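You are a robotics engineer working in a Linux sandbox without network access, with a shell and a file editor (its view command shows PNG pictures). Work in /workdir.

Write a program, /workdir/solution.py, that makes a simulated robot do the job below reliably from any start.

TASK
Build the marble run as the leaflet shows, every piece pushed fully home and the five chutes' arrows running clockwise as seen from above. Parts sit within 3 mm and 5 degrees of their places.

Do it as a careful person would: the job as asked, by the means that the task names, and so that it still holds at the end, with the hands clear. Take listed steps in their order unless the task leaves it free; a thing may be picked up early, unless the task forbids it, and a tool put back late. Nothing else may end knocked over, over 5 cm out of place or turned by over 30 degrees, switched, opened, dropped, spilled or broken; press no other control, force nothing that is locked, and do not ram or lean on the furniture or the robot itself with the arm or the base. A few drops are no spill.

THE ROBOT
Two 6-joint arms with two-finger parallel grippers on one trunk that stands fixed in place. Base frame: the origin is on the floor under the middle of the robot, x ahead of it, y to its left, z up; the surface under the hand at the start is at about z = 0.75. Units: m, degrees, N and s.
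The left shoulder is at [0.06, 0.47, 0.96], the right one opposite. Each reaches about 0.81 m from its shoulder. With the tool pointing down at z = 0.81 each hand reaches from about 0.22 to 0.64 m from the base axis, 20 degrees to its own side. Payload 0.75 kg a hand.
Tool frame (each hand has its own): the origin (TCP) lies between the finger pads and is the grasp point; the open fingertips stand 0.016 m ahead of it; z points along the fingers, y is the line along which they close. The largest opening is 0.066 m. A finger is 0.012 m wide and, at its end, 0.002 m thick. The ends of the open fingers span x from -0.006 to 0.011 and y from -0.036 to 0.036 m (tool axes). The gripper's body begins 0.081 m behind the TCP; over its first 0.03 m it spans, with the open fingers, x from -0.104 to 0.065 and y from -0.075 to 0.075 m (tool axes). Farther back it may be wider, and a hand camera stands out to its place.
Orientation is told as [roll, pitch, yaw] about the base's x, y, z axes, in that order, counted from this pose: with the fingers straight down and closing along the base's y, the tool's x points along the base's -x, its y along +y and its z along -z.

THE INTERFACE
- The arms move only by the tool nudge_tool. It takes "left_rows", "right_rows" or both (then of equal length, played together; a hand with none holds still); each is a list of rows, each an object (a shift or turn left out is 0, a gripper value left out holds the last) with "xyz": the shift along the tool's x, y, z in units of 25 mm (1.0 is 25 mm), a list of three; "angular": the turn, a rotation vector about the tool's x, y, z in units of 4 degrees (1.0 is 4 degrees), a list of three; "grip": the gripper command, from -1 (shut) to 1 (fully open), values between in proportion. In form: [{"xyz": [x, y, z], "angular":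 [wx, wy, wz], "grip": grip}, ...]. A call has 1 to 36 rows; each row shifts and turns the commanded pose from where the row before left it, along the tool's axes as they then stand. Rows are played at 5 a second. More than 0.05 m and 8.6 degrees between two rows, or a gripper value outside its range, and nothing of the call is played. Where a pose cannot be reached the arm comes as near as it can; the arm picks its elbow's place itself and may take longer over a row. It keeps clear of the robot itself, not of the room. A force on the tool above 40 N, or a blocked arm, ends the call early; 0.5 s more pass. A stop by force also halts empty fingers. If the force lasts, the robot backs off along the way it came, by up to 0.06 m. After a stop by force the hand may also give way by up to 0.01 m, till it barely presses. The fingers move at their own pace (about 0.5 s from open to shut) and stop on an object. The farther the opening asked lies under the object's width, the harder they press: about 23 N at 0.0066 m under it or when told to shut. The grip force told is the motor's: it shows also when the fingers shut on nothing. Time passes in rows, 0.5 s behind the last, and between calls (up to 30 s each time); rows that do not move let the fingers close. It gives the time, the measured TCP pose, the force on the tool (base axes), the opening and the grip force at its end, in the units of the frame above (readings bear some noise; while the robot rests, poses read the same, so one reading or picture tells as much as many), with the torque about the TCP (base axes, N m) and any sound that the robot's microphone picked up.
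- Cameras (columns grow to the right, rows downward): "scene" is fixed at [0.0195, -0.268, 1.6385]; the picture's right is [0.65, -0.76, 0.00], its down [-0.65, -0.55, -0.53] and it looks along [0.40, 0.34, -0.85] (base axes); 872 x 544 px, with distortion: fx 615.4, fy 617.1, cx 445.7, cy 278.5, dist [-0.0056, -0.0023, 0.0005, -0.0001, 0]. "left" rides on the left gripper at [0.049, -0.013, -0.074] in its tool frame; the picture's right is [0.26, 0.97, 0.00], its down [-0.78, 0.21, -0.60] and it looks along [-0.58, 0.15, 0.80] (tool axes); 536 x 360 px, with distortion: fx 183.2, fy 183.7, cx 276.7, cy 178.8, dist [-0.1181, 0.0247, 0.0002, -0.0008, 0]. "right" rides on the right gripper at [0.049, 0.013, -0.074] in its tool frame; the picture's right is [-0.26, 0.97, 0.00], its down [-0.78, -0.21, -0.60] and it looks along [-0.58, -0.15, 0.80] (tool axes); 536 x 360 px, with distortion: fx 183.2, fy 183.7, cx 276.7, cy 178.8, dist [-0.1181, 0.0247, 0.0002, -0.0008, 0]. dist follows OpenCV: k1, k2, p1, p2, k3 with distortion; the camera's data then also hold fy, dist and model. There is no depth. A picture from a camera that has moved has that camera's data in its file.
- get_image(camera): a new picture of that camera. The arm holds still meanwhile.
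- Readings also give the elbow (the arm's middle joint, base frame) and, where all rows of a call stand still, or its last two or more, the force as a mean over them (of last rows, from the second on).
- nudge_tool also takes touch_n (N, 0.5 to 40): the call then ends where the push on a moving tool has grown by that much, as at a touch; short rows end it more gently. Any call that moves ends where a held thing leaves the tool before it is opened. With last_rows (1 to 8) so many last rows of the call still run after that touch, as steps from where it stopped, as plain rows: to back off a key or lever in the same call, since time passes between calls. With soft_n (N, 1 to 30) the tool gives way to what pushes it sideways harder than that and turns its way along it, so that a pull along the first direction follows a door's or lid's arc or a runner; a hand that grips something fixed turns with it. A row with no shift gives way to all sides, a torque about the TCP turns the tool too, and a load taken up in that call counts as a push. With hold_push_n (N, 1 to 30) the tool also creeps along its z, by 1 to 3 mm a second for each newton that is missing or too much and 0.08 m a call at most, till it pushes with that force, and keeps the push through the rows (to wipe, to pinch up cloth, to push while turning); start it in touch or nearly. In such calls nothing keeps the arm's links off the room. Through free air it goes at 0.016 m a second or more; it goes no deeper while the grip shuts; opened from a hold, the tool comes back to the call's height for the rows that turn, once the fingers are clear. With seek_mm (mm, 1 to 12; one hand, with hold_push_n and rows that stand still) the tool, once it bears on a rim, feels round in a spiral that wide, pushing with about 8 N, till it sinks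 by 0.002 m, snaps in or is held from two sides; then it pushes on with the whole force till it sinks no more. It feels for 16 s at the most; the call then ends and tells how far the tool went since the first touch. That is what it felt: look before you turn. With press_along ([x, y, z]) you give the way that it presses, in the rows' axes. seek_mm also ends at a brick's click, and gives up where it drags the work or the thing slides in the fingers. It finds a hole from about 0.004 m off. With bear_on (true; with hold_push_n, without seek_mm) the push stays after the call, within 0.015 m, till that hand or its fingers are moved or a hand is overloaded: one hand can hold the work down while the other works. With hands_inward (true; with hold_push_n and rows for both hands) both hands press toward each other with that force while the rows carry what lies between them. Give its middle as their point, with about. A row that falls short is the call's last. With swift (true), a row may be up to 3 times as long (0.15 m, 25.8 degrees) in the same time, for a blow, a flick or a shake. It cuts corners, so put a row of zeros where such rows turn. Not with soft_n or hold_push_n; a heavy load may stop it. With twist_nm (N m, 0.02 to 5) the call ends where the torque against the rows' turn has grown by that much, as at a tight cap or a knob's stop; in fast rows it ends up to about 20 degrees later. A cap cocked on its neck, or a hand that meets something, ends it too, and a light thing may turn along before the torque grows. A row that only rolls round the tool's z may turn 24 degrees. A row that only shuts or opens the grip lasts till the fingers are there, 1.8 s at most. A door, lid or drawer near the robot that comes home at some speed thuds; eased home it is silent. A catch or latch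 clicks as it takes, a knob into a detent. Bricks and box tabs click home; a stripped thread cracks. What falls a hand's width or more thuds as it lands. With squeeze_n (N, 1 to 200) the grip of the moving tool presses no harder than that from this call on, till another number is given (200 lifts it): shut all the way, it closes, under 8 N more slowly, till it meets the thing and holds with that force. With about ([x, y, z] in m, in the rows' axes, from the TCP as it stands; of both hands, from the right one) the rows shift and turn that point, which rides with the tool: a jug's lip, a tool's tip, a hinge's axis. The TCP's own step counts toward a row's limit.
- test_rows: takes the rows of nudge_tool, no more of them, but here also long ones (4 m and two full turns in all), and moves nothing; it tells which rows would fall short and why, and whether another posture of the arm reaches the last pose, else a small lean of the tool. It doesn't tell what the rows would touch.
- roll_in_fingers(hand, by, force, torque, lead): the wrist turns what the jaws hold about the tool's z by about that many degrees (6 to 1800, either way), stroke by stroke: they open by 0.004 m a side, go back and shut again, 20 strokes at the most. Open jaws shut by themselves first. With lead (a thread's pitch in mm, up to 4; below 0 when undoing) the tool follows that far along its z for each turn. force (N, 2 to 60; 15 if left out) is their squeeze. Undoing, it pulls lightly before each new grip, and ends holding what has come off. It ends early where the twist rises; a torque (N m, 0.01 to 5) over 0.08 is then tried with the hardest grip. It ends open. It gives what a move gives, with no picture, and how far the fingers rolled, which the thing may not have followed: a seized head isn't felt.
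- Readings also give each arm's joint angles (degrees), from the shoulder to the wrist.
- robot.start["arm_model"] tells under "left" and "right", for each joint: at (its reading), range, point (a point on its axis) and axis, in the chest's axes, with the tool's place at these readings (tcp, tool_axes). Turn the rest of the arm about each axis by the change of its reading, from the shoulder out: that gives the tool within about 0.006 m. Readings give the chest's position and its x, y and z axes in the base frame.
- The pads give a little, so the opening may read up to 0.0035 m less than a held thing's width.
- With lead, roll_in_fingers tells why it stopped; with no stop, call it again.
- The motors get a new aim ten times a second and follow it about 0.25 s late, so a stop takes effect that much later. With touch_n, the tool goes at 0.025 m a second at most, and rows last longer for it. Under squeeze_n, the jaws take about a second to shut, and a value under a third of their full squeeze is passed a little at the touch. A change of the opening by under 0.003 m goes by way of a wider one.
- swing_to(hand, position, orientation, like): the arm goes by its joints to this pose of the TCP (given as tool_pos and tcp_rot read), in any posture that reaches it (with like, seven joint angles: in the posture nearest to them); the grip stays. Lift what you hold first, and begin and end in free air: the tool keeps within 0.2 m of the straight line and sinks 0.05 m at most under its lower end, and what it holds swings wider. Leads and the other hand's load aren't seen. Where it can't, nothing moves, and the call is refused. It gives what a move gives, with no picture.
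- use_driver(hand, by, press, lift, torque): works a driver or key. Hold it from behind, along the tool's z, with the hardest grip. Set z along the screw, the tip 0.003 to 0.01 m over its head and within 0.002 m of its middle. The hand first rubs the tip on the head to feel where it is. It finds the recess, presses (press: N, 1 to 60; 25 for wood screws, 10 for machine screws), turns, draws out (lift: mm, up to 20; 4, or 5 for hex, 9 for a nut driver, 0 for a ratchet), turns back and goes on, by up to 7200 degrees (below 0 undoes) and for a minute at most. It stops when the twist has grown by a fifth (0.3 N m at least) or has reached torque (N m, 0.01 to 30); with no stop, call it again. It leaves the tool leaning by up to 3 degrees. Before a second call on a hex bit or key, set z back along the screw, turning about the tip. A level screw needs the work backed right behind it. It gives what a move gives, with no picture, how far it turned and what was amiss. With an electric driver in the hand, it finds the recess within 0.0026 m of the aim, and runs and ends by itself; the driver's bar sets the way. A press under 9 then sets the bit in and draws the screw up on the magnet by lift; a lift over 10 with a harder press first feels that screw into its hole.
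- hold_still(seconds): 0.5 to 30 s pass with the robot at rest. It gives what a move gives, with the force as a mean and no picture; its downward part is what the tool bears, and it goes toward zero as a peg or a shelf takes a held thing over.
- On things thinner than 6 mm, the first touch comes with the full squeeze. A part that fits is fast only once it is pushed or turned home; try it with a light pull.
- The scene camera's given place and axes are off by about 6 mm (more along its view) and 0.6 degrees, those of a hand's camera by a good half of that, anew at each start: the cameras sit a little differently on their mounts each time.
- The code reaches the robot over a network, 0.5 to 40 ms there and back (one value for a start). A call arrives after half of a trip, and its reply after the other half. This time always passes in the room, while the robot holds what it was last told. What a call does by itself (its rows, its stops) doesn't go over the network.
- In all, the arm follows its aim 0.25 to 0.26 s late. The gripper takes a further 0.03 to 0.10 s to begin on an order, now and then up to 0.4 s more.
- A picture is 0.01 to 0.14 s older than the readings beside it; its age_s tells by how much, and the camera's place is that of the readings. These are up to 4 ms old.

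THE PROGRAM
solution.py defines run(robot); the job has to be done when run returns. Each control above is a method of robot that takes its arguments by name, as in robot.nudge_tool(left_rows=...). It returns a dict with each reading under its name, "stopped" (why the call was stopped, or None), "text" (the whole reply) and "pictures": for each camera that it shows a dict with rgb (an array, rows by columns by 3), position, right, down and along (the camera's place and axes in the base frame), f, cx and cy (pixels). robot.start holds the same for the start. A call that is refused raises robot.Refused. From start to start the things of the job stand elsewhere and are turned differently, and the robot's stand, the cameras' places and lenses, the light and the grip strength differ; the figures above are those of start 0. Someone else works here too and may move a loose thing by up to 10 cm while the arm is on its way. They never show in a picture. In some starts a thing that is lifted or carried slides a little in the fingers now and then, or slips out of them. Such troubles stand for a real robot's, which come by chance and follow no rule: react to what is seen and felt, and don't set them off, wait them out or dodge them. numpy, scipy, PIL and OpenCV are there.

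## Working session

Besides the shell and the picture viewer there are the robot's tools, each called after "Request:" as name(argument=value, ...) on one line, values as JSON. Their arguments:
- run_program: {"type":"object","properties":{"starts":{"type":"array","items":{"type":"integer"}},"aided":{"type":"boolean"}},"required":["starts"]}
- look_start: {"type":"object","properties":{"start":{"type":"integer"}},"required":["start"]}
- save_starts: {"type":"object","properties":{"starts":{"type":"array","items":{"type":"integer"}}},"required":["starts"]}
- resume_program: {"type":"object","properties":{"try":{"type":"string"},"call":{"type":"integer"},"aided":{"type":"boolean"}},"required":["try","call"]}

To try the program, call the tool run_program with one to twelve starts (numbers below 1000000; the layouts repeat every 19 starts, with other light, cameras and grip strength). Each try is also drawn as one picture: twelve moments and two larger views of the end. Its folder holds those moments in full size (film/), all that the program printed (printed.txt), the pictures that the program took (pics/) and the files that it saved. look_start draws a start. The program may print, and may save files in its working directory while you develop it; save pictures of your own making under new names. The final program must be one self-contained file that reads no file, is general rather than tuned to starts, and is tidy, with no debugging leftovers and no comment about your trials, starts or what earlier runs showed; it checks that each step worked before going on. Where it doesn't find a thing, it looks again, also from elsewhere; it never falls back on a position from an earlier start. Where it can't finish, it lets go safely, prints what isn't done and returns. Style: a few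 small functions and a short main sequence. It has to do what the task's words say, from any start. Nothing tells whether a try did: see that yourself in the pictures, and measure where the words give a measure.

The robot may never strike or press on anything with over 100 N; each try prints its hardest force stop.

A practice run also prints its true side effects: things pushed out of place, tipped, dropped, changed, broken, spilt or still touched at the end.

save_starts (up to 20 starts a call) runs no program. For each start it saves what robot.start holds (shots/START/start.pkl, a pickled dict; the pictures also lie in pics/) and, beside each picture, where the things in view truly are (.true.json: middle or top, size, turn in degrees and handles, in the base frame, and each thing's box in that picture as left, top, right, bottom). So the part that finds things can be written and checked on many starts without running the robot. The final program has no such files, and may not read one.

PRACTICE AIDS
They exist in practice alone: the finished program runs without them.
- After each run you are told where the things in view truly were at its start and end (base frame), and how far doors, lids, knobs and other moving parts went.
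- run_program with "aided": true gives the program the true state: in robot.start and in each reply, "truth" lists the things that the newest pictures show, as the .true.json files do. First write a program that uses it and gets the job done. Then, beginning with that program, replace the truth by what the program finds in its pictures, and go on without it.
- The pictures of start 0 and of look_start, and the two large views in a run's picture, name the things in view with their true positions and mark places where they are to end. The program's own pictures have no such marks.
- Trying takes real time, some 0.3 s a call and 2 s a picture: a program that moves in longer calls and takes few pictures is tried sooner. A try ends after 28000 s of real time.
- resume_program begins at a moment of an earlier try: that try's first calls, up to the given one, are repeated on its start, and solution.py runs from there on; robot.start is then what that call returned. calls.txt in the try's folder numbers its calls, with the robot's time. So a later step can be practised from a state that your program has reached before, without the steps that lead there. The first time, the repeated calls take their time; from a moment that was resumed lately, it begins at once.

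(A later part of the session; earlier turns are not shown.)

```bash
cd /workdir && cat src/p1_geometry.py src/p2_shapes.py src/p3_vision.py
```

```text
"""Builds the marble run of the leaflet with two arms.

Each arm first calibrates itself against the base plate and its board. The
pieces are then found with the hand cameras and, in the leaflet's order, picked
up, set over their sockets by sight, pushed home and checked.
"""
import contextlib
import functools
import itertools
from collections import Counter, namedtuple

import cv2
import numpy as np
from scipy.spatial import ConvexHull

MM = 1e-3
DEG = np.pi / 180
X, Y, Z = np.eye(3)


# ------------------------------------------------------------------ geometry

def unit(v):
    return v / np.maximum(np.linalg.norm(v, axis=-1, keepdims=True), 1e-12)


def rotation(vector):
    return cv2.Rodrigues(np.asarray(vector, float))[0]


def rotation_vector(matrix):
    return cv2.Rodrigues(np.ascontiguousarray(matrix))[0].ravel()


def frame(axes=np.eye(3), origin=(0, 0, 0)):
    pose = np.eye(4)
    pose[:3, :3], pose[:3, 3] = axes, origin
    return pose


def inverse(pose):
    return frame(pose[:3, :3].T, -pose[:3, 3] @ pose[:3, :3])


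def apply(pose, points):
    return np.asarray(points) @ pose[:3, :3].T + pose[:3, 3]


def apply_each(poses, points):
    return points @ poses[:, :3, :3].transpose(0, 2, 1) + poses[:, None, :3, 3]


def shifted(pose, by):
    return frame(origin=by) @ pose


def twist(motion, centre):
    """The rigid motion that shifts `centre` by motion[:3] and turns about it by motion[3:]."""
    turn = rotation(motion[3:])
    return frame(turn, centre - turn @ centre + motion[:3])


def gap(goal, pose, centre):
    """The twist about `centre` that takes `pose` to `goal`."""
    change = goal @ inverse(pose)
    return np.r_[apply(change, centre) - centre, rotation_vector(change[:3, :3])]


def spread(shift_mm, turn_deg):
    """The covariance of a twist, from its standard deviations."""
    return np.diag(np.r_[np.ones(3) * shift_mm * MM, np.ones(3) * turn_deg * DEG] ** 2)


def angle_between(a, b):
    return np.arccos(np.clip(unit(a) @ unit(b), -1, 1))


def heading(vector):
    return np.arctan2(vector[1], vector[0])


def tool_axes(azimuth, tilt, bank=0.0):
    """Fingers down, then banked sideways, tilted forward and turned to face `azimuth`."""
    return rotation(azimuth * Z) @ rotation(-tilt * Y) @ rotation(bank * X) @ np.diag([-1.0, 1, -1])
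# -------------------------------------------------------------------- shapes

FACES = 18


class Shape:
    """Convex solids and visible edges of a thing. Built in mm, held in m.

    A piece has its spigots at `posts` along x, is held at one of its `holds`
    (x, height, radius, distance ahead of the TCP) and can lie on a table rolled
    about x by one of its `rests`.
    """

    def __init__(self, middle=(0, 0, 22), posts=(0,), holds=(), rests=()):
        self.middle = np.array(middle) * MM
        self.posts = np.outer(posts, X) * MM
        self.holds, self.rests = np.array(holds) * MM, np.array(rests) * DEG
        self.round = len(posts) == 1
        self.solids = np.zeros((0, FACES, 4))
        self.edges = np.zeros((0, 4, 3))
        self.skin, self.core = np.zeros((2, 0, 3))
        self.cones, self.parts = [], []

    def add_edges(self, points, tangents, face_a=Z, face_b=-Z):
        """An edge shows where just one of its two faces looks at the camera."""
        rows = np.stack(np.broadcast_arrays(points * MM, tangents, face_a, face_b), 1)
        self.edges = np.vstack([self.edges, rows])
        return self

    def _add_solid(self, planes, skin):
        planes = np.resize(planes, (FACES, 4)) * [1, 1, 1, MM]
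        self.solids = np.vstack([self.solids, planes[None]])
        self.skin = np.vstack([self.skin, skin * MM])
        self.parts.append(len(self.skin))
        self.core = np.vstack([self.core, (0.7 * skin + 0.3 * skin.mean(0)) * MM])
        return self

    def line(self, a, b, step=3):
        points = stations(a, b, step)
        return self.add_edges((points[1:] + points[:-1]) / 2, unit(points[1] - points[0]))

    def polygon(self, corners, step=3):
        for a, b in zip(corners, [*corners[1:], corners[0]]):
            self.line(a, b, step)
        return self

    def ring(self, centre, radius):
        out = circle(int(2 * radius))
        return self.add_edges(centre + radius * out, np.cross(Z, out))

    def block(self, corners):
        corners = np.array(corners, float)
        hull = ConvexHull(corners)
        pairs = {tuple(sorted(p)) for s in hull.simplices for p in itertools.combinations(s, 2)}
        skin = np.vstack([stations(corners[a], corners[b], 12) for a, b in pairs])
        return self._add_solid(np.unique(hull.equations.round(5), axis=0), np.unique(skin, axis=0))

    def box(self, xs, ys, zs):
        return self.block(list(itertools.product(xs, ys, zs)))

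    def lathe(self, x, profile):
        """A solid of revolution; the profile lists (radius, height) from the foot up."""
        profile = np.array([(0, profile[0][1]), *profile, (0, profile[-1][1])], float)
        normals = unit(np.diff(profile, axis=0))[:, ::-1] * [1, -1]
        for (r, z), a, b in zip(profile[1:], normals, normals[1:]):
            if a[0] * b[1] > a[1] * b[0]:
                out = circle(int(2 * r) + 1)
                self.add_edges([x, 0, z] + r * out, np.cross(Z, out),
                                a[0] * out + a[1] * Z, b[0] * out + b[1] * Z)
        out = circle(FACES - 2)
        for (r0, z0), (r1, z1), n in zip(profile, profile[1:], normals):
            if z1 > z0:
                side, low, high = n[0] * out + n[1] * Z, [x, 0, z0] + r0 * out, [x, 0, z1] + r1 * out
                planes = np.vstack([np.c_[side, -(side * low).sum(1)], [0, 0, 1, -z1], [0, 0, -1, z0]])
                self._add_solid(planes, np.vstack([low, high]))
                self.cones.append(np.array([x, r0, z0, r1, z1]) * MM)
        return self

    def outline(self, eye):
        """Points and tangents of the edges and contours that face `eye`."""
        points, tangents, face_a, face_b = self.edges.transpose(1, 0, 2)
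        sight = eye - points
        shown = (sight * face_a).sum(1) * (sight * face_b).sum(1) < 0
        points, tangents = [points[shown]], [tangents[shown]]
        for x, r0, z0, r1, z1 in self.cones:
            ratio = (r0 + (r1 - r0) * (eye[2] - z0) / (z1 - z0)) / (np.hypot(eye[0] - x, eye[1]) + 1e-9)
            for side in (-1, 1) if abs(ratio) < 0.97 else ():
                angle = heading(eye - x * X) + side * np.arccos(ratio)
                out = np.array([np.cos(angle), np.sin(angle), 0])
                limb = stations([x, 0, z0] + r0 * out, [x, 0, z1] + r1 * out, 3 * MM)
                points.append((limb[1:] + limb[:-1]) / 2)
                tangents.append(unit(np.diff(limb, axis=0)))
        return np.vstack(points), np.vstack(tangents)


def circle(count):
    angles = np.arange(count) * 2 * np.pi / count
    return np.stack([np.cos(angles), np.sin(angles), 0 * angles], 1)


def stations(a, b, step):
    """Evenly spaced points from a to b, at most `step` apart."""
    return np.linspace(a, b, int(np.ceil(np.linalg.norm(np.subtract(b, a)) / step)) + 1)


class Body:
    """A shape at a pose."""

    def __init__(self, shape, pose, kind=None):
        self.shape, self.pose, self.kind = shape, pose, kind

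    def at(self, pose):
        return Body(self.shape, pose, self.kind)

    @property
    def centre(self):
        return apply(self.pose, self.shape.middle)

    @property
    def axis(self):
        return self.pose[:3, 2]

    @property
    def solids(self):
        return self.shape.solids @ inverse(self.pose)

    @property
    def skin(self):
        return apply(self.pose, self.shape.skin)

    @property
    def posts(self):
        return apply(self.pose, self.shape.posts)

    def outline(self, eye):
        points, tangents = self.shape.outline(apply(inverse(self.pose), eye))
        return apply(self.pose, points), tangents @ self.pose[:3, :3].T


class Assembly:
    """Several bodies taken as one shape."""

    def __init__(self, bodies, middle):
        self.bodies, self.middle = bodies, middle
        self.solids = np.vstack([body.solids for body in bodies])

    def outline(self, eye):
        return [np.vstack(rows) for rows in zip(*(body.outline(eye) for body in self.bodies))]


SPIGOT = [(13.2, 0.3), (13.2, 8), (16, 8)]
COLUMN_HOLDS = [(28, 16, 7), (36, 16, 7), (42, 16, 7), (2.5, 13.2, 13)]


def add_column(shape, x):
    return shape.lathe(x, SPIGOT + [(16, 44)]).ring((x, 0, 44), 13.55)


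def add_trough(shape, xs, floors, tops):
    ends = list(zip(xs, floors, tops))
    for side in (-1, 1):
        for level, face in ((1, -Z), (2, Z)):
            a, b = [np.array([end[0], side * 11, end[level]], float) for end in ends]
            shape.add_edges(stations(a, b, 3)[1:-1], unit(b - a), side * Y, face)
        shape.block([(x, side * y, z) for x, *zs in ends for y in (8.8, 11) for z in zs])
    return shape.block([(x, y, floor + z) for x, floor, _ in ends for y in (-11, 11) for z in (0, 2.2)])


def chute_shape():
    holds = [(x, *hold) for x in (-50, 50) for hold in COLUMN_HOLDS]
    shape = Shape(posts=(-50, 50), holds=holds, rests=(0, 90, -90, 180))
    half_arrow = [(-21.5, 2.4), (9, 2.4), (9, 6.7)]
    arrow = half_arrow + [(21.5, 0)] + [(x, -y) for x, y in half_arrow[::-1]]
    shape.polygon([(x, y, 14.6 - 0.072 * x) for x, y in arrow], 2)
    return add_trough(add_column(add_column(shape, -50), 50), (-38, 38), (15, 9.5), (27, 21.6))


def dish_shape():
    holds = [(0, *hold) for hold in COLUMN_HOLDS]
    shape = Shape(middle=(41, 0, 18), posts=(0, 70.7), holds=holds, rests=(0, 90, -90, 180))
    shape.lathe(70.7, SPIGOT[:2] + [(27, 8), (27, 24)]).ring((70.7, 0, 24), 24.5)
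    return add_trough(add_column(shape, 0), (12, 46), (14.5, 10.5), (28.7, 23.2))


def funnel_shape():
    shape = Shape(middle=(0, 0, 27), holds=[(0, 38, 28, 7), (0, 36, 28, 13.5)], rests=(0, 67, 95, 180))
    return shape.lathe(0, SPIGOT + [(16, 20), (28, 34.2), (28, 44)]).ring((0, 0, 44), 26)


def spire_shape():
    shape = Shape(middle=(0, 0, 16), holds=[(0, 17.5, 16, 10)], rests=(0, 118))
    return shape.lathe(0, SPIGOT + [(16, 18.5), (1.7, 44)])


def tube_shape():
    return add_column(Shape(holds=[(0, 28, 16, 7), (0, 36, 16, 7), (0, 16, 16, 13)], rests=(0, 90, 180)), 0)


def rectangle(xs, ys, z):
    return [(xs[i], ys[j], z) for i, j in ((0, 0), (0, 1), (1, 1), (1, 0))]


def add_board(shape):
    xs, ys = (-190, 100), (-340, 340)
    return shape.box(xs, ys, (-6, -0.4)).polygon(rectangle(xs, ys, -0.4), 6)


def plate_shape():
    sides = np.array([-77.8, 77.8])
    shape = Shape(middle=(0, 0, 16)).box(sides, sides, (0, 15.6))
    for x, y in [(0, 0), *itertools.product((-50, 50), repeat=2)]:
        shape.ring((x, y, 15.3), 13.5)
    return shape.polygon(rectangle(sides, sides, 15.6)).polygon(rectangle(sides, sides, 0.6), 6)


def mirrored(points, opening):
    """The points of one finger, for both fingers."""
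    return [(np.array(points) + opening / MM / 2 * Y) * [1, side, 1] for side in (-1, 1)]


@functools.cache
def finger_shape(opening):
    tip = [(x, y, 15.3) for x in (-1.5, 8.7) for y in (0, 2)]
    root = [(x, y, -45) for x in (-22, 21) for y in (6, 25)]
    knuckle = [(x, y, z) for x, z in ((23, -42), (26, -50), (19, -62), (19, -81), (-19, -81), (-26, -56), (-22, -45))
               for y in (6, 29)]
    shape = Shape()
    for corners in mirrored(tip + root, opening) + mirrored(knuckle, opening):
        shape.block(corners)
    return shape


@functools.cache
def finger_points(opening):
    tip = [(x, y, 16) for x in (-2, 9) for y in (0, 2.5)]
    root, back = ([(x, y, z) for x in (-23, 23) for y in (6, 27)] for z in (-45, -81))
    return np.vstack(mirrored(np.vstack([*np.linspace(tip, root, 11), *np.linspace(root, back, 3)]), opening)) * MM


def lattice(xs, ys, zs, step=20):
    return np.array(list(itertools.product(*(stations(*ends, step) for ends in (xs, ys, zs))))) * MM


def finger_outline(opening):
    """The fingers' contour as their own camera sees it."""
    shape = Shape(middle=(0, 0, -10))
    contour = [(19.1, 22.2, -36), (9.2, 0.9, 13), (8.1, 0.1, 15), (-1.3, -0.15, 14.3), (-24, 6.3, -50)]
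    for back, outer, near, far, inner in mirrored(contour, opening):
        shape.line(back, outer, 2).line(near, far, 1).line(far, inner, 2)
    return shape


# The hand behind the fingers: camera, mast, rail and motor.
HAND_POINTS = np.vstack([
    lattice((32, 65), (-30, 30), (-66, -66)), lattice((-104, -44), (-30, 30), (-81, -135), 28),
    lattice((65, 65), (-30, 30), (-85, -105)), lattice((-28, 28), (-75, 75), (-81, -105), 28),
    lattice((-40, 40), (-40, 40), (-125, -230), 40)])
CHUTES = ("blue", "red", "yellow", "purple", "orange")
SHAPES = dict.fromkeys(CHUTES, chute_shape()) | {
    "dish": dish_shape(), "funnel": funnel_shape(), "spire": spire_shape(), "tube": tube_shape()}
# -------------------------------------------------------------------- vision

# Ranges of hue (degrees), saturation and brightness (the board's is 1).
COLOURS = {
    "board": (115, 165, 0.2, 0.7, 0.2, 9),
    "wood": (22, 38, 0.36, 0.66, 0.95, 9),
    "red": (-11, 11, 0.5, 1, 0.15, 9),
    "orange": (12, 32, 0.66, 1, 0.25, 9),
    "yellow": (35, 64, 0.56, 1, 0.25, 9),
    "dish": (168, 198, 0.42, 1, 0.2, 9),
    "blue": (205, 232, 0.42, 1, 0.25, 9),
    "purple": (255, 302, 0.3, 1, 0.25, 9),
    "funnel": (315, 347, 0.35, 1, 0.3, 9),
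    "tube": (-12, 348, 0, 0.15, 0.72, 9),
    "spire": (-12, 348, 0, 0.22, 0, 0.58),
}
BOARD_RGB = np.array([0.66, 1.0, 0.79], np.float32)

Fit = namedtuple("Fit", "body information share count")


def hidden(points, eye, solids):
    """Which points lie behind one of the convex solids, as seen from `eye`."""
    normals = solids[..., :3].astype(np.float32)
    start = (solids[..., :3] @ eye + solids[..., 3] + 0.55 * MM).astype(np.float32)[..., None]
    rate = normals @ (points - eye).T.astype(np.float32)
    with np.errstate(divide="ignore", invalid="ignore"):
        crossing = -start / rate
    enter = np.where(rate < 0, crossing, 0).max(1)
    leave = np.where(rate >= 0, crossing, 1).min(1)
    return (np.maximum(enter, 0) < np.minimum(leave, 1)).any(0)


class View:
    """A picture, the pose of its camera and the pixels that the fingers cover."""

    def __init__(self, picture, pose, fingers):
        self.picture, self.pose = picture, pose
        rgb = cv2.GaussianBlur(picture["rgb"].astype(np.float32) / 255, (0, 0), 0.6)
        self.lab = cv2.cvtColor(rgb, cv2.COLOR_RGB2Lab)
        self.labels = self._classify(rgb)
        self.covered = self.silhouette([fingers] if fingers else [], 7)
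        cv2.rectangle(self.covered, (0, 0), self.covered.shape[::-1], 1, 7)
        self.directions = self._edge_directions()

    @staticmethod
    def _classify(rgb):
        """Numbers each pixel by its colour, after a white balance on the green board."""
        hue, saturation, value = cv2.split(cv2.cvtColor(rgb, cv2.COLOR_RGB2HSV))
        board = (hue > 115) & (hue < 168) & (saturation > 0.2) & (saturation < 0.5) & (value > 0.15)
        reference = np.median(rgb[board], 0) if board.sum() > 500 else BOARD_RGB / 2
        hue, saturation, value = cv2.split(cv2.cvtColor(rgb * (BOARD_RGB / reference), cv2.COLOR_RGB2HSV))
        hue = (hue + 12) % 360 - 12
        labels = np.zeros(hue.shape, np.uint8)
        for label, (h0, h1, s0, s1, v0, v1) in enumerate(COLOURS.values(), 1):
            labels[(hue >= h0) & (hue <= h1) & (saturation >= s0) & (saturation <= s1)
                   & (value >= v0) & (value <= v1)] = label
        return labels

    def _edge_directions(self):
        dx, dy = cv2.Sobel(self.lab, -1, 1, 0) / 8, cv2.Sobel(self.lab, -1, 0, 1) / 8
        xx, xy, yy = (cv2.transform(a * b, np.ones((1, 3))) for a, b in ((dx, dx), (dx, dy), (dy, dy)))
        weight = 1000.0 * (1 - self.covered) / (xx + yy + 6)
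        return np.dstack([(xx - yy) * weight, 2 * xy * weight]).astype(np.int16)

    def silhouette(self, bodies, border=3):
        mask = np.zeros(self.labels.shape, np.uint8)
        for body in bodies:
            for corners in np.split(body.skin, body.shape.parts[:-1]):
                corners = corners[(corners - self.eye) @ self.pose[:3, 2] > 4 * MM]
                if len(corners):
                    hull = cv2.convexHull(self.pixels(corners).clip(-3000, 3000).round().astype(np.int32))
                    cv2.polylines(cv2.fillConvexPoly(mask, hull, 1), [hull], True, 1, border)
        return mask

    @property
    def eye(self):
        return self.pose[:3, 3]

    def mask(self, colour):
        return (self.labels == list(COLOURS).index(colour) + 1).astype(np.float32)

    def pixels(self, points):
        p = self.picture
        local = (points - self.eye) @ self.pose[:3, :3]
        depth = np.maximum(local[..., 2], 1e-4)
        x, y = local[..., 0] / depth, local[..., 1] / depth
        k1, k2, p1, p2, k3 = p.get("dist", np.zeros(5))
        r2 = np.minimum(x * x + y * y, 6)
        gain = 1 + r2 * (k1 + r2 * (k2 + r2 * k3)) + 2 * np.clip(p1 * y + p2 * x, -0.1, 0.1)
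        return np.stack([p["f"] * (x * gain + p2 * r2) + p["cx"],
                         p.get("fy", p["f"]) * (y * gain + p1 * r2) + p["cy"]], -1)

    @staticmethod
    def sample(image, pixels, outside=0, how=cv2.INTER_LINEAR):
        return cv2.remap(image, pixels.clip(-9, 9999).astype(np.float32), None, how, borderValue=outside)

    def shows(self, points, obstacles):
        """Which points are in the picture, clear of the fingers and of the obstacles."""
        if not len(points):
            return np.zeros(0, bool)
        shown = self.sample(self.covered, self.pixels(points)[None], 1, cv2.INTER_NEAREST)[0] == 0
        if obstacles and shown.any():
            shown[shown] = ~hidden(points[shown], self.eye, np.vstack([b.solids for b in obstacles]))
        return shown

    def edges(self, body, others):
        """The visible edge points of a body: pixels, normals, pixel motion per twist, weights."""
        points, tangents = body.outline(self.eye)
        shown = self.shows(points, [body, *others])
        points, tangents = points[shown], tangents[shown]
        pixels = self.pixels(points)
        slope = np.stack([(self.pixels(points + 1e-5 * e) - pixels) * 1e5 for e in (X, Y, Z)], 2)
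        along = (slope @ tangents[..., None])[..., 0]
        motion = np.concatenate([slope, np.cross((points - body.centre)[:, None], slope)], 2)
        return pixels, unit(along)[:, ::-1] * [1, -1], motion, np.minimum(np.linalg.norm(along, axis=1) * MM, 1)

    def nearest_edges(self, pixels, normals, reach):
        """How far along each normal the picture has an edge, and how clear that is."""
        steps = np.arange(-reach - 1, reach + 1.01, 0.5)
        profile = self.sample(self.lab, pixels[:, None] + steps[:, None] * normals[:, None], how=cv2.INTER_LANCZOS4)
        slope = np.linalg.norm(profile[:, 2:] - profile[:, :-2], axis=2)
        before, here, after, steps = slope[:, :-2], slope[:, 1:-1], slope[:, 2:], steps[2:-2]
        merit = np.where((here >= before) & (here > after), np.sqrt(here) * np.exp(-0.5 * (steps / reach) ** 2), 0)
        best = np.arange(len(pixels)), merit.argmax(1)
        a, b, c = before[best], here[best], after[best]
        offset = steps[best[1]] + np.clip(0.25 * (a - c) / np.minimum(a - 2 * b + c, -1e-6), -0.5, 0.5)
        direction = unit(self.sample(self.directions, (pixels + offset[:, None] * normals)[None])[0].astype(float))
        aligned = (direction * doubled(normals)).sum(1) > 0.6
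        return offset, (merit[best] > 0) * aligned * b * b / (b * b + 3)


def doubled(normals):
    """Directions with their angle doubled, so that opposite ones are alike."""
    return np.stack([normals[:, 0] ** 2 - normals[:, 1] ** 2, 2 * normals[:, 0] * normals[:, 1]], 1)


def search_pose(views, body, doubt, others=(), tries=900):
    """Moves a body, within the covariance `doubt`, to where the pictures' edges match it best."""
    random = np.random.default_rng(0)
    root = np.linalg.cholesky(doubt + 1e-14 * np.eye(6))
    sights = [(view, view.edges(body, others)) for view in views]
    sights = [(view, [a[::len(a) // 150 + 1] for a in edges]) for view, edges in sights if len(edges[0])]
    total = sum(edges[3].sum() for _, edges in sights)
    best = np.zeros((1, 6))
    for blur, width in ((2.5, 1.2), (2.0, 0.45), (1.3, 0.18), (0.8, 0.07)):
        guesses = np.vstack([best, best[random.integers(len(best), size=tries)] + random.normal(0, width, (tries, 6))])
        score = -0.002 * (guesses ** 2).sum(1)
        for view, (pixels, normals, motion, weights) in sights:
            moved = pixels + (guesses @ root.T @ motion.reshape(-1, 6).T).reshape(len(guesses), -1, 2)
            found = view.sample(cv2.GaussianBlur(view.directions, (0, 0), blur), moved)
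            score += found.reshape(len(guesses), -1) @ (doubled(normals) * weights[:, None]).ravel() / total / 1000
        best = guesses[np.argsort(-score)[:12]]
    return body.at(twist(root @ best[0], body.centre) @ body.pose)


def refine_pose(views, body, doubt, others=(), reaches=(3, 2, 1.5, 1.5), prior=None):
    """Fits a body's edges to the pictures; `share` tells how many of them were found."""
    prior = body.pose if prior is None else prior
    stiffness = np.linalg.inv(doubt + 1e-14 * np.eye(6))
    for reach in reaches:
        rows = []
        for view in views:
            pixels, normals, motion, weights = view.edges(body, others)
            if len(pixels):
                offsets, clarity = view.nearest_edges(pixels, normals, reach)
                rows.append(np.c_[(motion * normals[..., None]).sum(1), offsets, clarity, weights])
        if not rows:
            return Fit(body, np.zeros((6, 6)), 0.0, 0.0)
        rows = np.vstack(rows)
        slopes, (offsets, clarity, weights) = rows[:, :6], rows[:, 6:].T
        pull, step = stiffness @ gap(prior, body.pose, body.centre), np.zeros(6)
        for _ in range(4):
            trust = weights * clarity / (1 + ((offsets - slopes @ step) / (0.3 * reach)) ** 2)
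            information = slopes.T @ (slopes * trust[:, None])
            step = np.linalg.solve(information + stiffness, slopes.T @ (trust * offsets) + pull)
        body = body.at(twist(step, body.centre) @ body.pose)
    found = (abs(offsets - slopes @ step) < 0.9) & (clarity > 0.25)
    return Fit(body, information, weights @ found / weights.sum(), weights.sum())


def locate(views, body, doubt, others=()):
    """Measures the pose of a body that is roughly known; the others may hide parts of it."""
    return refine_pose(views, search_pose(views, body, doubt, others), doubt, others, prior=body.pose)
```

```bash
cd /workdir && cat src/p4_arm.py; cat ih0.py ih1.py ih2.py ih4.py ih5.py; cat xdev.py x7.py build.py
```

```text
# ---------------------------------------------------------------------- arms

UPPER_ARM, FOREARM, HAND, ELBOW_SET = 0.30585, 0.30, 0.1997, 11.23 * DEG
JOINT_LOW = np.array([-170, -95, 20, -150, 11, -168]) * DEG
JOINT_HIGH = np.array([170, 68, 158, 150, 120, 168]) * DEG
STIFFNESS = np.array([90, 280, 270, 30, 130, 30])
REST = np.array([0, -2, 102, 0, 80, 0]) * DEG
WIDE = 66 * MM
# Unknowns of an arm: joint offsets, its foot's twist, its camera's twist.
CALIBRATION_SPREAD = np.r_[np.array([0.5, 0.5, 0.5, 3.5, 1.8, 0.8]) * DEG,
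                           np.array([20, 20, 4]) * MM, np.array([0.5, 0.5, 3]) * DEG,
                           np.array([4, 4, 5]) * MM, np.array([0.4, 0.4, 0.4]) * DEG]


class Setback(Exception):
    """A step didn't work out."""


class Arm:
    """One arm. Poses are true ones: readings corrected by the calibration."""

    def __init__(self, robot, name):
        self.robot, self.name = robot, name
        self.side = 1 if name == "left" else -1
        self.shoulder = np.array([0.06, 0.47 * self.side, 0.96])
        along, right = np.array([-0.5767, 0.1528 * self.side, 0.8025]), np.array([0.2561 * self.side, 0.9667, 0])
        self.nominal_mount = frame(unit(np.array([right, np.cross(along, right), along])).T,
                                   [0.0487, -0.013 * self.side, -0.0742])
        self.sightings = {}
        self.covariance = np.diag(CALIBRATION_SPREAD ** 2)
        self._set_errors(np.zeros(18))
        self._read(robot.start)
        self.aim, self.direction, self.trim = None, np.ones(6), np.zeros((2, 6))
        self.load = None

    # Kinematics

    def chain(self, q):
        """The tool's nominal pose, and the twist of the tool for a turn of each joint."""
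        upper = rotation(q[0] * Z) @ rotation((q[1] + ELBOW_SET) * Y)
        fore = upper @ rotation((q[2] - ELBOW_SET) * Y) @ rotation(q[3] * Z)
        tool = fore @ rotation(q[4] * Y) @ rotation(q[5] * Z)
        elbow = self.shoulder + UPPER_ARM * upper[:, 2]
        wrist = elbow + FOREARM * fore[:, 2]
        tip = wrist + HAND * tool[:, 2]
        axes = np.array([Z, upper[:, 1], upper[:, 1], fore[:, 2], fore[:, 1], tool[:, 2]])
        levers = tip - np.array([self.shoulder, self.shoulder, elbow, wrist, wrist, wrist])
        return frame(tool, tip), np.c_[np.cross(axes, levers), axes]

    def tool_at(self, q):
        return self.foot @ self.chain(q + self.errors[:6])[0]

    def joints_for(self, poses):
        """The joint readings for one pose or for many; nan where out of reach."""
        poses = inverse(self.foot) @ poses
        x, y, z = (poses[..., :3, 3] - HAND * poses[..., :3, 2] - self.shoulder).T
        with np.errstate(invalid="ignore"):
            bend = np.arccos((x * x + y * y + z * z - UPPER_ARM ** 2 - FOREARM ** 2) / (2 * UPPER_ARM * FOREARM))
        waist = np.arctan2(y, x)
        lean = np.arctan2(np.hypot(x, y), z) - np.arctan2(FOREARM * np.sin(bend), UPPER_ARM + FOREARM * np.cos(bend))
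        slope = lean + bend
        across = np.stack([-np.sin(waist), np.cos(waist), 0 * x], -1)
        along = np.stack([np.cos(waist) * np.sin(slope), np.sin(waist) * np.sin(slope), np.cos(slope)], -1)
        hand = np.stack([np.cross(across, along), across, along], -2) @ poses[..., :3, :3]
        wrist = (np.arctan2(hand[..., 1, 2], hand[..., 0, 2]), np.arccos(hand[..., 2, 2].clip(-1, 1)),
                 np.arctan2(hand[..., 2, 1], -hand[..., 2, 0]))
        return np.stack([waist, lean - ELBOW_SET, bend + ELBOW_SET, *wrist], -1) - self.errors[:6]

    def leeway(self, poses):
        """The smallest distance of a joint from its limits; negative where out of reach."""
        q = self.joints_for(poses)
        return np.nan_to_num(np.minimum(q - JOINT_LOW, JOINT_HIGH - q).min(-1), nan=-1)

    def forearm(self, postures):
        """Points under the forearm, for each of the postures."""
        waist, lean, bend = postures.T[:3, :, None, None] + self.errors[:3, None, None, None]
        along, across, _ = lattice((60, 300), (-40, 40), (0, 0), 40).T[:, :, None]
        out = np.cos(waist) * X + np.sin(waist) * Y
        elbow = UPPER_ARM * (np.sin(lean + ELBOW_SET) * out + np.cos(lean + ELBOW_SET) * Z)
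        points = elbow + along * (np.sin(lean + bend) * out + np.cos(lean + bend) * Z) + across * np.cross(Z, out)
        return apply(self.foot, self.shoulder + points - 0.04 * Z)

    @property
    def pose(self):
        return self.tool_at(self.q)

    # Calibration

    def _set_errors(self, errors):
        self.errors = errors
        self.foot = twist(errors[6:12], self.shoulder)
        self.mount = twist(errors[12:], self.nominal_mount[:3, 3]) @ self.nominal_mount

    def camera_at(self, q):
        """The camera's pose; without q, its pose on the tool."""
        return self.mount if q is None else self.tool_at(q) @ self.mount

    def _sensitivity(self, q, centre):
        errors, camera, columns = self.errors, self.camera_at(q), []
        for change in np.eye(18) * 1e-3:
            self._set_errors(errors + change)
            columns.append(gap(self.camera_at(q), camera, centre) * 1e3)
        self._set_errors(errors)
        return np.array(columns).T

    def sight(self, view, q, body, floor):
        """Finds a body of known place in a view, and corrects the calibration by it."""
        if self.sightings.pop(view, None):
            self._recalibrate()
        view.pose, slopes = self.camera_at(q), self._sensitivity(q, body.centre)
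        doubt = slopes @ self.covariance @ slopes.T + 16 * floor
        fit = refine_pose([view], locate([view], body, doubt).body, spread(30, 10), reaches=(5, 3, 2, 1.5, 1.5))
        if fit.share > 0.6 and fit.count > 60:
            noise = np.linalg.inv(fit.information + np.eye(6)) + floor
            self.sightings[view] = q, body, inverse(view.pose) @ fit.body.pose, np.linalg.inv(noise)
            self._recalibrate()

    def _recalibrate(self):
        for lenient in (True, False):
            normal = np.diag(CALIBRATION_SPREAD ** -2.0)
            pull = -normal @ self.errors
            for q, body, seen, information in self.sightings.values():
                slopes, miss = self._sensitivity(q, body.centre), gap(body.pose, self.camera_at(q) @ seen, body.centre)
                weighted = slopes.T @ information / (1 if lenient else 1 + miss @ information @ miss / 60)
                normal, pull = normal + weighted @ slopes, pull + weighted @ miss
            self.covariance = np.linalg.inv(normal)
            self._set_errors(self.errors + self.covariance @ pull)

    # Readings

    def _read(self, reply):
        roll, pitch, yaw = np.array(reply[self.name + "_tcp_rot"]) * DEG
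        pose = frame(tool_axes(yaw, -pitch, roll), reply[self.name + "_tool_pos"])
        q = np.delete(reply[self.name + "_joint angles"], 2) * DEG * [-self.side, 1, 1, -self.side, 1, -self.side]
        rough, twists = self.chain(q)
        slopes = twists * np.repeat([15, 1], 3)
        miss = gap(pose, rough, rough[:3, 3]) * np.repeat([15, 1], 3)
        self.q = q + np.linalg.solve(slopes @ slopes.T + np.eye(6), slopes @ miss)
        self.opening = reply[self.name + "_gripper_width"]
        self.stopped = reply.get("stopped")

    def _call(self, control, **arguments):
        try:
            self._read(control(**arguments))
        except self.robot.Refused as refusal:
            raise Setback(refusal) from refusal

    def look(self):
        picture = self.robot.get_image(camera=self.name)["pictures"][self.name]
        return View(picture, self.camera_at(self.q), Body(finger_shape(round(self.opening, 3)), self.pose))

    # Motion

    def lead(self, q, direction):
        """How far the command has to lead each joint, against its weight and friction."""
        pose, twists = self.chain(q)
        shoulder, elbow = -twists[1, 2], -twists[2, 2]
        overhang = pose[:2, 2] @ [np.cos(q[0]), np.sin(q[0])] * HAND
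        elbow_load = 10.0 * (elbow - overhang) + 2.7 * overhang
        shoulder_load = elbow_load + 17.6 * (shoulder - elbow)
        sag = np.array([0, -0.178 * shoulder_load, -0.17 * elbow_load, 0, -overhang, 0])
        friction = np.array([0.13, 0.15 + 0.107 * shoulder_load, 0.28, 0.08, 0.15, 0.1])
        return (sag + friction * direction) * DEG + np.where(direction > 0, *self.trim)

    def swing(self, q):
        """Goes to a posture in free air; this also makes the commanded pose known."""
        self.aim = self.aims_for([q])[0]
        pose = self.chain(self.aim)[0]
        axes = pose[:3, :3] * [-1, 1, -1]
        angles = np.array([np.arctan2(axes[2, 1], axes[2, 2]), -np.arcsin(axes[2, 0]), heading(axes[:, 0])]) / DEG
        like = np.insert(self.aim / DEG * [-self.side, 1, 1, -self.side, 1, -self.side], 2, 0)
        self._call(self.robot.swing_to, hand=self.name, position=pose[:3, 3].tolist(),
                   orientation=angles.tolist(), like=like.tolist())

    def command(self, aims, opening=None, **options):
        """Plays commanded postures, one a row unless they are too far apart."""
        aims = [q for a, b in itertools.pairwise([self.aim, *aims])
                for q in np.linspace(a, b, self.strides(a, b, 0.04, 7 * DEG) + 1)[1:]]
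        for start in range(0, len(aims), 36):
            poses = [self.chain(q)[0] for q in [self.aim, *aims[start:start + 36]]]
            steps = [inverse(a) @ b for a, b in zip(poses, poses[1:])]
            rows = [{"xyz": (s[:3, 3] / 0.025).tolist(), "angular": (rotation_vector(s[:3, :3]) / DEG / 4).tolist()}
                    for s in steps]
            if opening is not None:
                rows[0]["grip"] = float(np.clip(2 * opening / WIDE - 1, -1, 1))
            self._call(self.robot.nudge_tool, **{self.name + "_rows": rows}, **options)
            self.aim = aims[start + len(rows) - 1]
            if self.stopped or abs(self.aim - self.q).max() > 6 * DEG:
                reason = self.stopped or "the arm fell short"
                self.swing(self.q)
                raise Setback(reason)

    def aims_for(self, postures, force=(0, 0, 0)):
        """Commands that move through the postures while the tool pushes with the force."""
        aims, last = [], self.q
        for q in postures:
            moves = abs(q - last) > 0.04 * DEG
            self.direction, last = np.where(moves, np.sign(q - last), self.direction), np.where(moves, q, last)
            aims.append(q + self.lead(q, self.direction) + self.chain(q)[1][:, :3] @ force / STIFFNESS)
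        return aims

    def strides(self, start, end, length, angle):
        """Into how many steps of at most this length and angle a move has to be cut."""
        motion = (end - start) @ self.chain((start + end) / 2)[1]
        return int(max(np.linalg.norm(motion[:3]) / length, np.linalg.norm(motion[3:]) / angle,
                       abs(end - start).max() / angle / 1.5)) + 1

    def follow(self, waypoints, pace=1.0, opening=None, **options):
        """Moves through postures, slowing at each."""
        postures = []
        for start, end in itertools.pairwise([self.q, *waypoints]):
            shares = np.linspace(0, 1, self.strides(start, end, 0.02 * pace, 4 * DEG * pace) + 1)[1:]
            postures += list(start + np.outer(shares - 0.1 * np.sin(2 * np.pi * shares), end - start))
        self.command(self.aims_for(postures), opening, **options)

    def posture(self, pose):
        if self.leeway(pose) < -6 * DEG:
            raise Setback("a pose is out of reach")
        return self.joints_for(pose)

    def settle(self, pose):
        """Goes to a pose close by in free air, and learns from what it misses it by."""
        q = self.posture(pose)
        self.swing(q)
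        self.trim += 0.25 * np.array([self.direction > 0, self.direction < 0]) * (q - self.q)
        self.trim = self.trim.clip(-0.4 * DEG, 0.4 * DEG)

    def ease_to(self, *poses):
        """A short, slow move."""
        self.follow([self.posture(pose) for pose in poses], pace=0.25, touch_n=30)

    def press(self, pose, newtons):
        """Moves toward a pose where the tool may meet something, and bears down there."""
        self.command(self.aims_for([self.posture(pose)] * 2, -newtons * Z), touch_n=30)

    def grip(self, opening):
        self.command([self.aim] * 2, opening)

    @property
    def held(self):
        return self.load.at(self.pose @ self.load.pose)
from dv import *
import glob
out=[]
for r in sorted(glob.glob('runs/01[78]*')+glob.glob('runs/02[013]*')):
    L=logs(r+'/log.pkl')
    for i,d in enumerate(L):
        if d['held'] and not L[i-1]['held']:
            seq=[d]
            for e in L[i+1:i+2]:
                if e['held']: seq.append(e)
            out.append((r[5:],L[i-1]['truth'],seq))
pickle.dump(out,open('ih.pkl','wb'));print(len(out),Counter(s[0]['held'][0][0] for _,_,s in out))
from dv import *
import sys
from multiprocessing import Pool
D=pickle.load(open('ih.pkl','rb'))
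def slipcov(held,tool):
    axes=tool[:3,:3].T
    turns = np.array([4 * axes[1], 1.5 * np.cross(axes[1], held.axis), 2 * held.axis * (not held.shape.round)]) * DEG
    slips = np.block([[axes * [[2], [0.7], [2]] * MM, np.zeros((3, 3))],[np.cross(turns, held.centre - tool[:3, 3]), turns]])
    return slips.T@slips
def work(i):
    r,_,seq=D[i];d=seq[0];load=inverse(d['tool'])@d['held'][0][1];res=[]
    for d in seq:
        v=view(d);held=bodies(d['held'])[0].at(d['tool']@load);oth=nearby(bodies(d['tower'])+bodies(d['loose']),held.centre,.2)
        C=slipcov(held,d['tool'])
        for w in(.3,4):
            f=locate([v],held,w*C,oth);res.append(np.r_[f.share,G(inverse(d['tool'])@f.body.pose,load,np.array([.0035,0,.007])),(f.body.posts-held.posts).mean(0)@d['tool'][:3,:3]/MM])
    return r,seq[0]['n'],held.kind,np.arctan2(-load[0,2],-load[2,2])/DEG,np.array(res)
if __name__=='__main__':
    R=Pool(2).map(work,range(len(D)),8);pickle.dump(R,open('ih1.pkl','wb'))
from dv import *
R=pickle.load(open('ih1.pkl','rb'));np.set_printoptions(precision=1)
for k in('tube','dish','chute','funnel','spire'):
  for lo,hi in((0,15),(15,32),(32,44),(44,80),(80,200)):
    A=np.array([r[4][:2] for r in R if (r[2] if r[2] not in CHUTES else 'chute')==k and lo<=abs(r[3])<hi])
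    if len(A)>2: print(k,lo,hi,len(A),'share',np.percentile(A[:,0,0]*100,[0,10,50]).round(),'narrow',A[:,0,1:7].mean(0),A[:,0,1:7].std(0),'wide',A[:,1,1:7].mean(0),A[:,1,1:7].std(0))
from dv import *
import sys
from ih1 import slipcov,D
kind=sys.argv[1]
S=[]
for r,_,seq in [x for x in D if x[2][0]['held'][0][0]==kind][::5 if kind=='tube' else 1]:
    d=seq[0];h=bodies(d['held'])[0]
    if h.axis[2]>.9: S.append((view(d),h,d['tool']))
def make(p):
    s=Shape(middle=SHAPES[kind].middle/MM)
    spig=[(p[0],p[1]),(p[0],p[2]),(p[3],p[2])]
    if kind=='tube': return s.lathe(0,spig+[(p[3],p[4])]).ring((0,0,p[6]),p[5])
    if kind=='spire': return s.lathe(0,spig+[(p[3],p[4]),(p[5],p[6])])
def ev(p):
    sh=make(p);out=[]
    for v,h,t in S:
        b=Body(sh,h.pose,kind);f=refine_pose([v],b,.3*slipcov(b,t),reaches=(4,3,2,1.5,1.5))
        px,n,m,w=v.edges(f.body,[]);o,c=v.nearest_edges(px,n,1.5)
        out.append(np.r_[(w*(c>.25)*np.exp(-o*o/2/.7**2)).sum()/w.sum(),f.share,G(inverse(t)@f.body.pose,inverse(t)@h.pose,np.array([.0035,0,.007]))[[0,1,2,4]]])
    return np.mean(out,0)
p=np.array([13.2,.3,8,16,44,13.55,44] if kind=='tube' else [13.2,.3,8,16,18.5,1.7,44]);best=ev(p);print(p,best,flush=True)
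for step in(.4,.4,.2,.2,.1):
    for i in range(len(p)):
        for s in(-1,1):
            moved=False
            while True:
                q=p.copy();q[i]+=s*step;e=ev(q)
                if e[0]<=best[0]+.001: break
                p,best,moved=q,e,True
            if moved: break
    print(p,best,flush=True)
"""usage: ih5.py [slide_mm turn_deg]: error of held-vs-socket at the second look"""
from dv import *
import sys,core
from multiprocessing import Pool
D=[x for x in pickle.load(open('ih.pkl','rb')) if len(x[2])==2 and x[2][1]['truth'] and not (x[0]=='021_start3' and x[2][0]['n']>210)]
slide,turn=(map(float,sys.argv[1:3]) if len(sys.argv)>2 else (0,0))
if slide or turn: D=D[::3]
class A:
    held=Arm.held
def mid(b): return apply(b.pose,[.04085*(b.kind=='dish'),0,.022])
def work(i):
    r,_,seq=D[i];d=seq[0];a=A();h=bodies(d['held'])[0];t=d['tool']
    s=np.sign(np.cross(h.centre-t[:3,3],-Z)@t[:3,1]) if not h.shape.round else (-1)**i
    h=h.at(inverse(twist(np.r_[-slide*MM*Z,s*turn*DEG*t[:3,1]],apply(t,[.0035,0,.007])))@h.pose)
    a.load=a.gripped=h.at(inverse(t)@h.pose)
    sc=Scene(d['tower'][0][1]);sc.built=SEATS[:len(d['tower'])-1];sc.loose=bodies(d['loose'])
    for d in seq:
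        v=view(d);a.pose=d['tool']
        if not sight_load(a,v,sc): return r,d['n'],h.kind,np.full(3,np.nan)
        try: seated=sight_seat(v,sc,a.held)
        except Setback: return r,d['n'],h.kind,np.full(3,np.nan)
    P=np.array([t['centre'] for t in d['truth']])
    def off(b,lim=.009):
        e=P-mid(b);e=e[np.linalg.norm(e,axis=1).argmin()];return e if np.linalg.norm(e)<lim else None
    seat=sc.open_seats[0]
    below=[b for b in sc.tower[1:] if any(has_socket(b,p) for p in seat.posts)] or sc.tower[1:]
    o=[off(b) for b in below];o=[x for x in o if x is not None];th=off(bodies(d['held'])[0],.02)
    if not o or th is None: return None
    true=mid(bodies(d['held'])[0])+th-(mid(seat)+np.mean(o,0))
    e=mid(a.held)-mid(seated)-true;f=unit(np.cross(a.pose[:3,1],Z))
    return r,d['n'],h.kind,np.array([e@f,e@np.cross(Z,f),e[2]])/MM
if __name__=='__main__':
    R=[r for r in Pool(2).map(work,range(len(D)),8) if r]
    for k in('tube','dish','chute','funnel','spire'):
        E=np.array([r[3] for r in R if (r[2] if r[2] not in CHUTES else 'chute')==k]);ok=np.isfinite(E[:,0]);E=E[ok];n=np.linalg.norm(E[:,:2],axis=1)
        if len(E): print(k.ljust(6),len(E),'refused',(~ok).sum(),'median',np.median(E,0),'sd',E.std(0),'lateral 50/90/100',np.percentile(n,[50,90,100]),'>2.5:',(np.linalg.norm(E,axis=1)>2.5).sum(),'>4:',(np.linalg.norm(E,axis=1)>4).sum())
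    if not slide: print([(r[0],r[1],r[2],r[3].round(1).tolist()) for r in R if not np.linalg.norm(r[3])<3])
import pickle,time,sys,traceback
np.set_printoptions(suppress=True,precision=1,linewidth=220,legacy="1.25")
NOTES=open('notes.txt','w');SPY=[]
def note(*a):
    if str(a[0]).strip() not in ('identify','find'): print(SPY[0].n if SPY else '',*a,file=NOTES,flush=True)
def G(a,b,c=None): return gap(a,b,b[:3,3] if c is None else c)/np.repeat([MM,DEG],3)
class Spy:
    def __init__(s,robot): s.r=robot;s.start=robot.start;s.Refused=robot.Refused;s.truth=robot.start.get('truth');s.n=0;s.f=open('log.pkl','wb');s.scene=None;SPY.append(s)
    def __getattr__(s,k):
        def f(**kw):
            o=getattr(s.r,k)(**kw);s.n+=1
            if k=='get_image': s.truth=o.get('truth')
            extra=[l for l in o['text'].split('\n') if l and not l.startswith(('left_','right_','time_s','chest','left joints','right joints','taken'))]
            if extra: note('   #',extra)
            return o
        return f
_look,_run,_init,_sb=Arm.look,run,Scene.__init__,Setback.__init__
def look(a):
    v=_look(a);r=a.robot;s=r.scene;B=lambda L:[(b.kind,b.pose) for b in L]
    pic=dict(v.picture,rgb=cv2.imencode('.png',v.picture['rgb'],[cv2.IMWRITE_PNG_COMPRESSION,1])[1])
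    pickle.dump(dict(tag='look',n=r.n,arm=a.name,q=a.q,errors=a.errors,pic=pic,pose=v.pose,tool=a.pose,opening=a.opening,truth=r.truth,held=B([a.held] if a.load else []),tower=s and B(s.tower),loose=s and B(s.loose),board=s and s.board.pose),r.f);r.f.flush()
    return v
def init(s,*a): _init(s,*a);SPY[0].scene=s
def sb(s,*a): _sb(s,*a);note('SETBACK',*a)
Arm.look,Scene.__init__,Setback.__init__=look,init,sb
def run(robot):
    try: _run(Spy(robot))
    except Exception: print(traceback.format_exc()[-700:])
    print('calls',SPY[0].n,'cpu',round(time.process_time()))
_rel=release
def release(a,o):
    p=a.pose;_g=a.grip
    def g(o): _g(o);note('    opened',G(a.pose,p)[:3],G(a.pose,LAST[0])[:3] if LAST else '');LAST.clear()
    a.grip=g
    try: _rel(a,o)
    finally: del a.grip
LAST=[];_press=Arm.press
def press(a,pose,n):
    _press(a,pose,n)
    if n==6: LAST[:]=[a.pose]
Arm.press=press
import sys,glob,re
parts=sorted(glob.glob('/workdir/src/p*.py'))
text='\n\n'.join(open(p).read().rstrip('\n')+'\n' for p in parts)
open('/workdir/core.py','w').write(text+"\n\ndef note(*a,**k):\n    if VERBOSE: print(*a)\nVERBOSE=[]\ndef G(a,b,c=None): return gap(a,b,b[:3,3] if c is None else c)/np.repeat([MM,DEG],3)\n")
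if len(sys.argv)>1:
    if sys.argv[1]=='final': text=re.sub(r'^ *note\(.*\n','',text,flags=re.M)
    else: text+=''.join('\n\n'+open(a).read() for a in sys.argv[1:])
    open('/workdir/solution.py','w').write(text)
```

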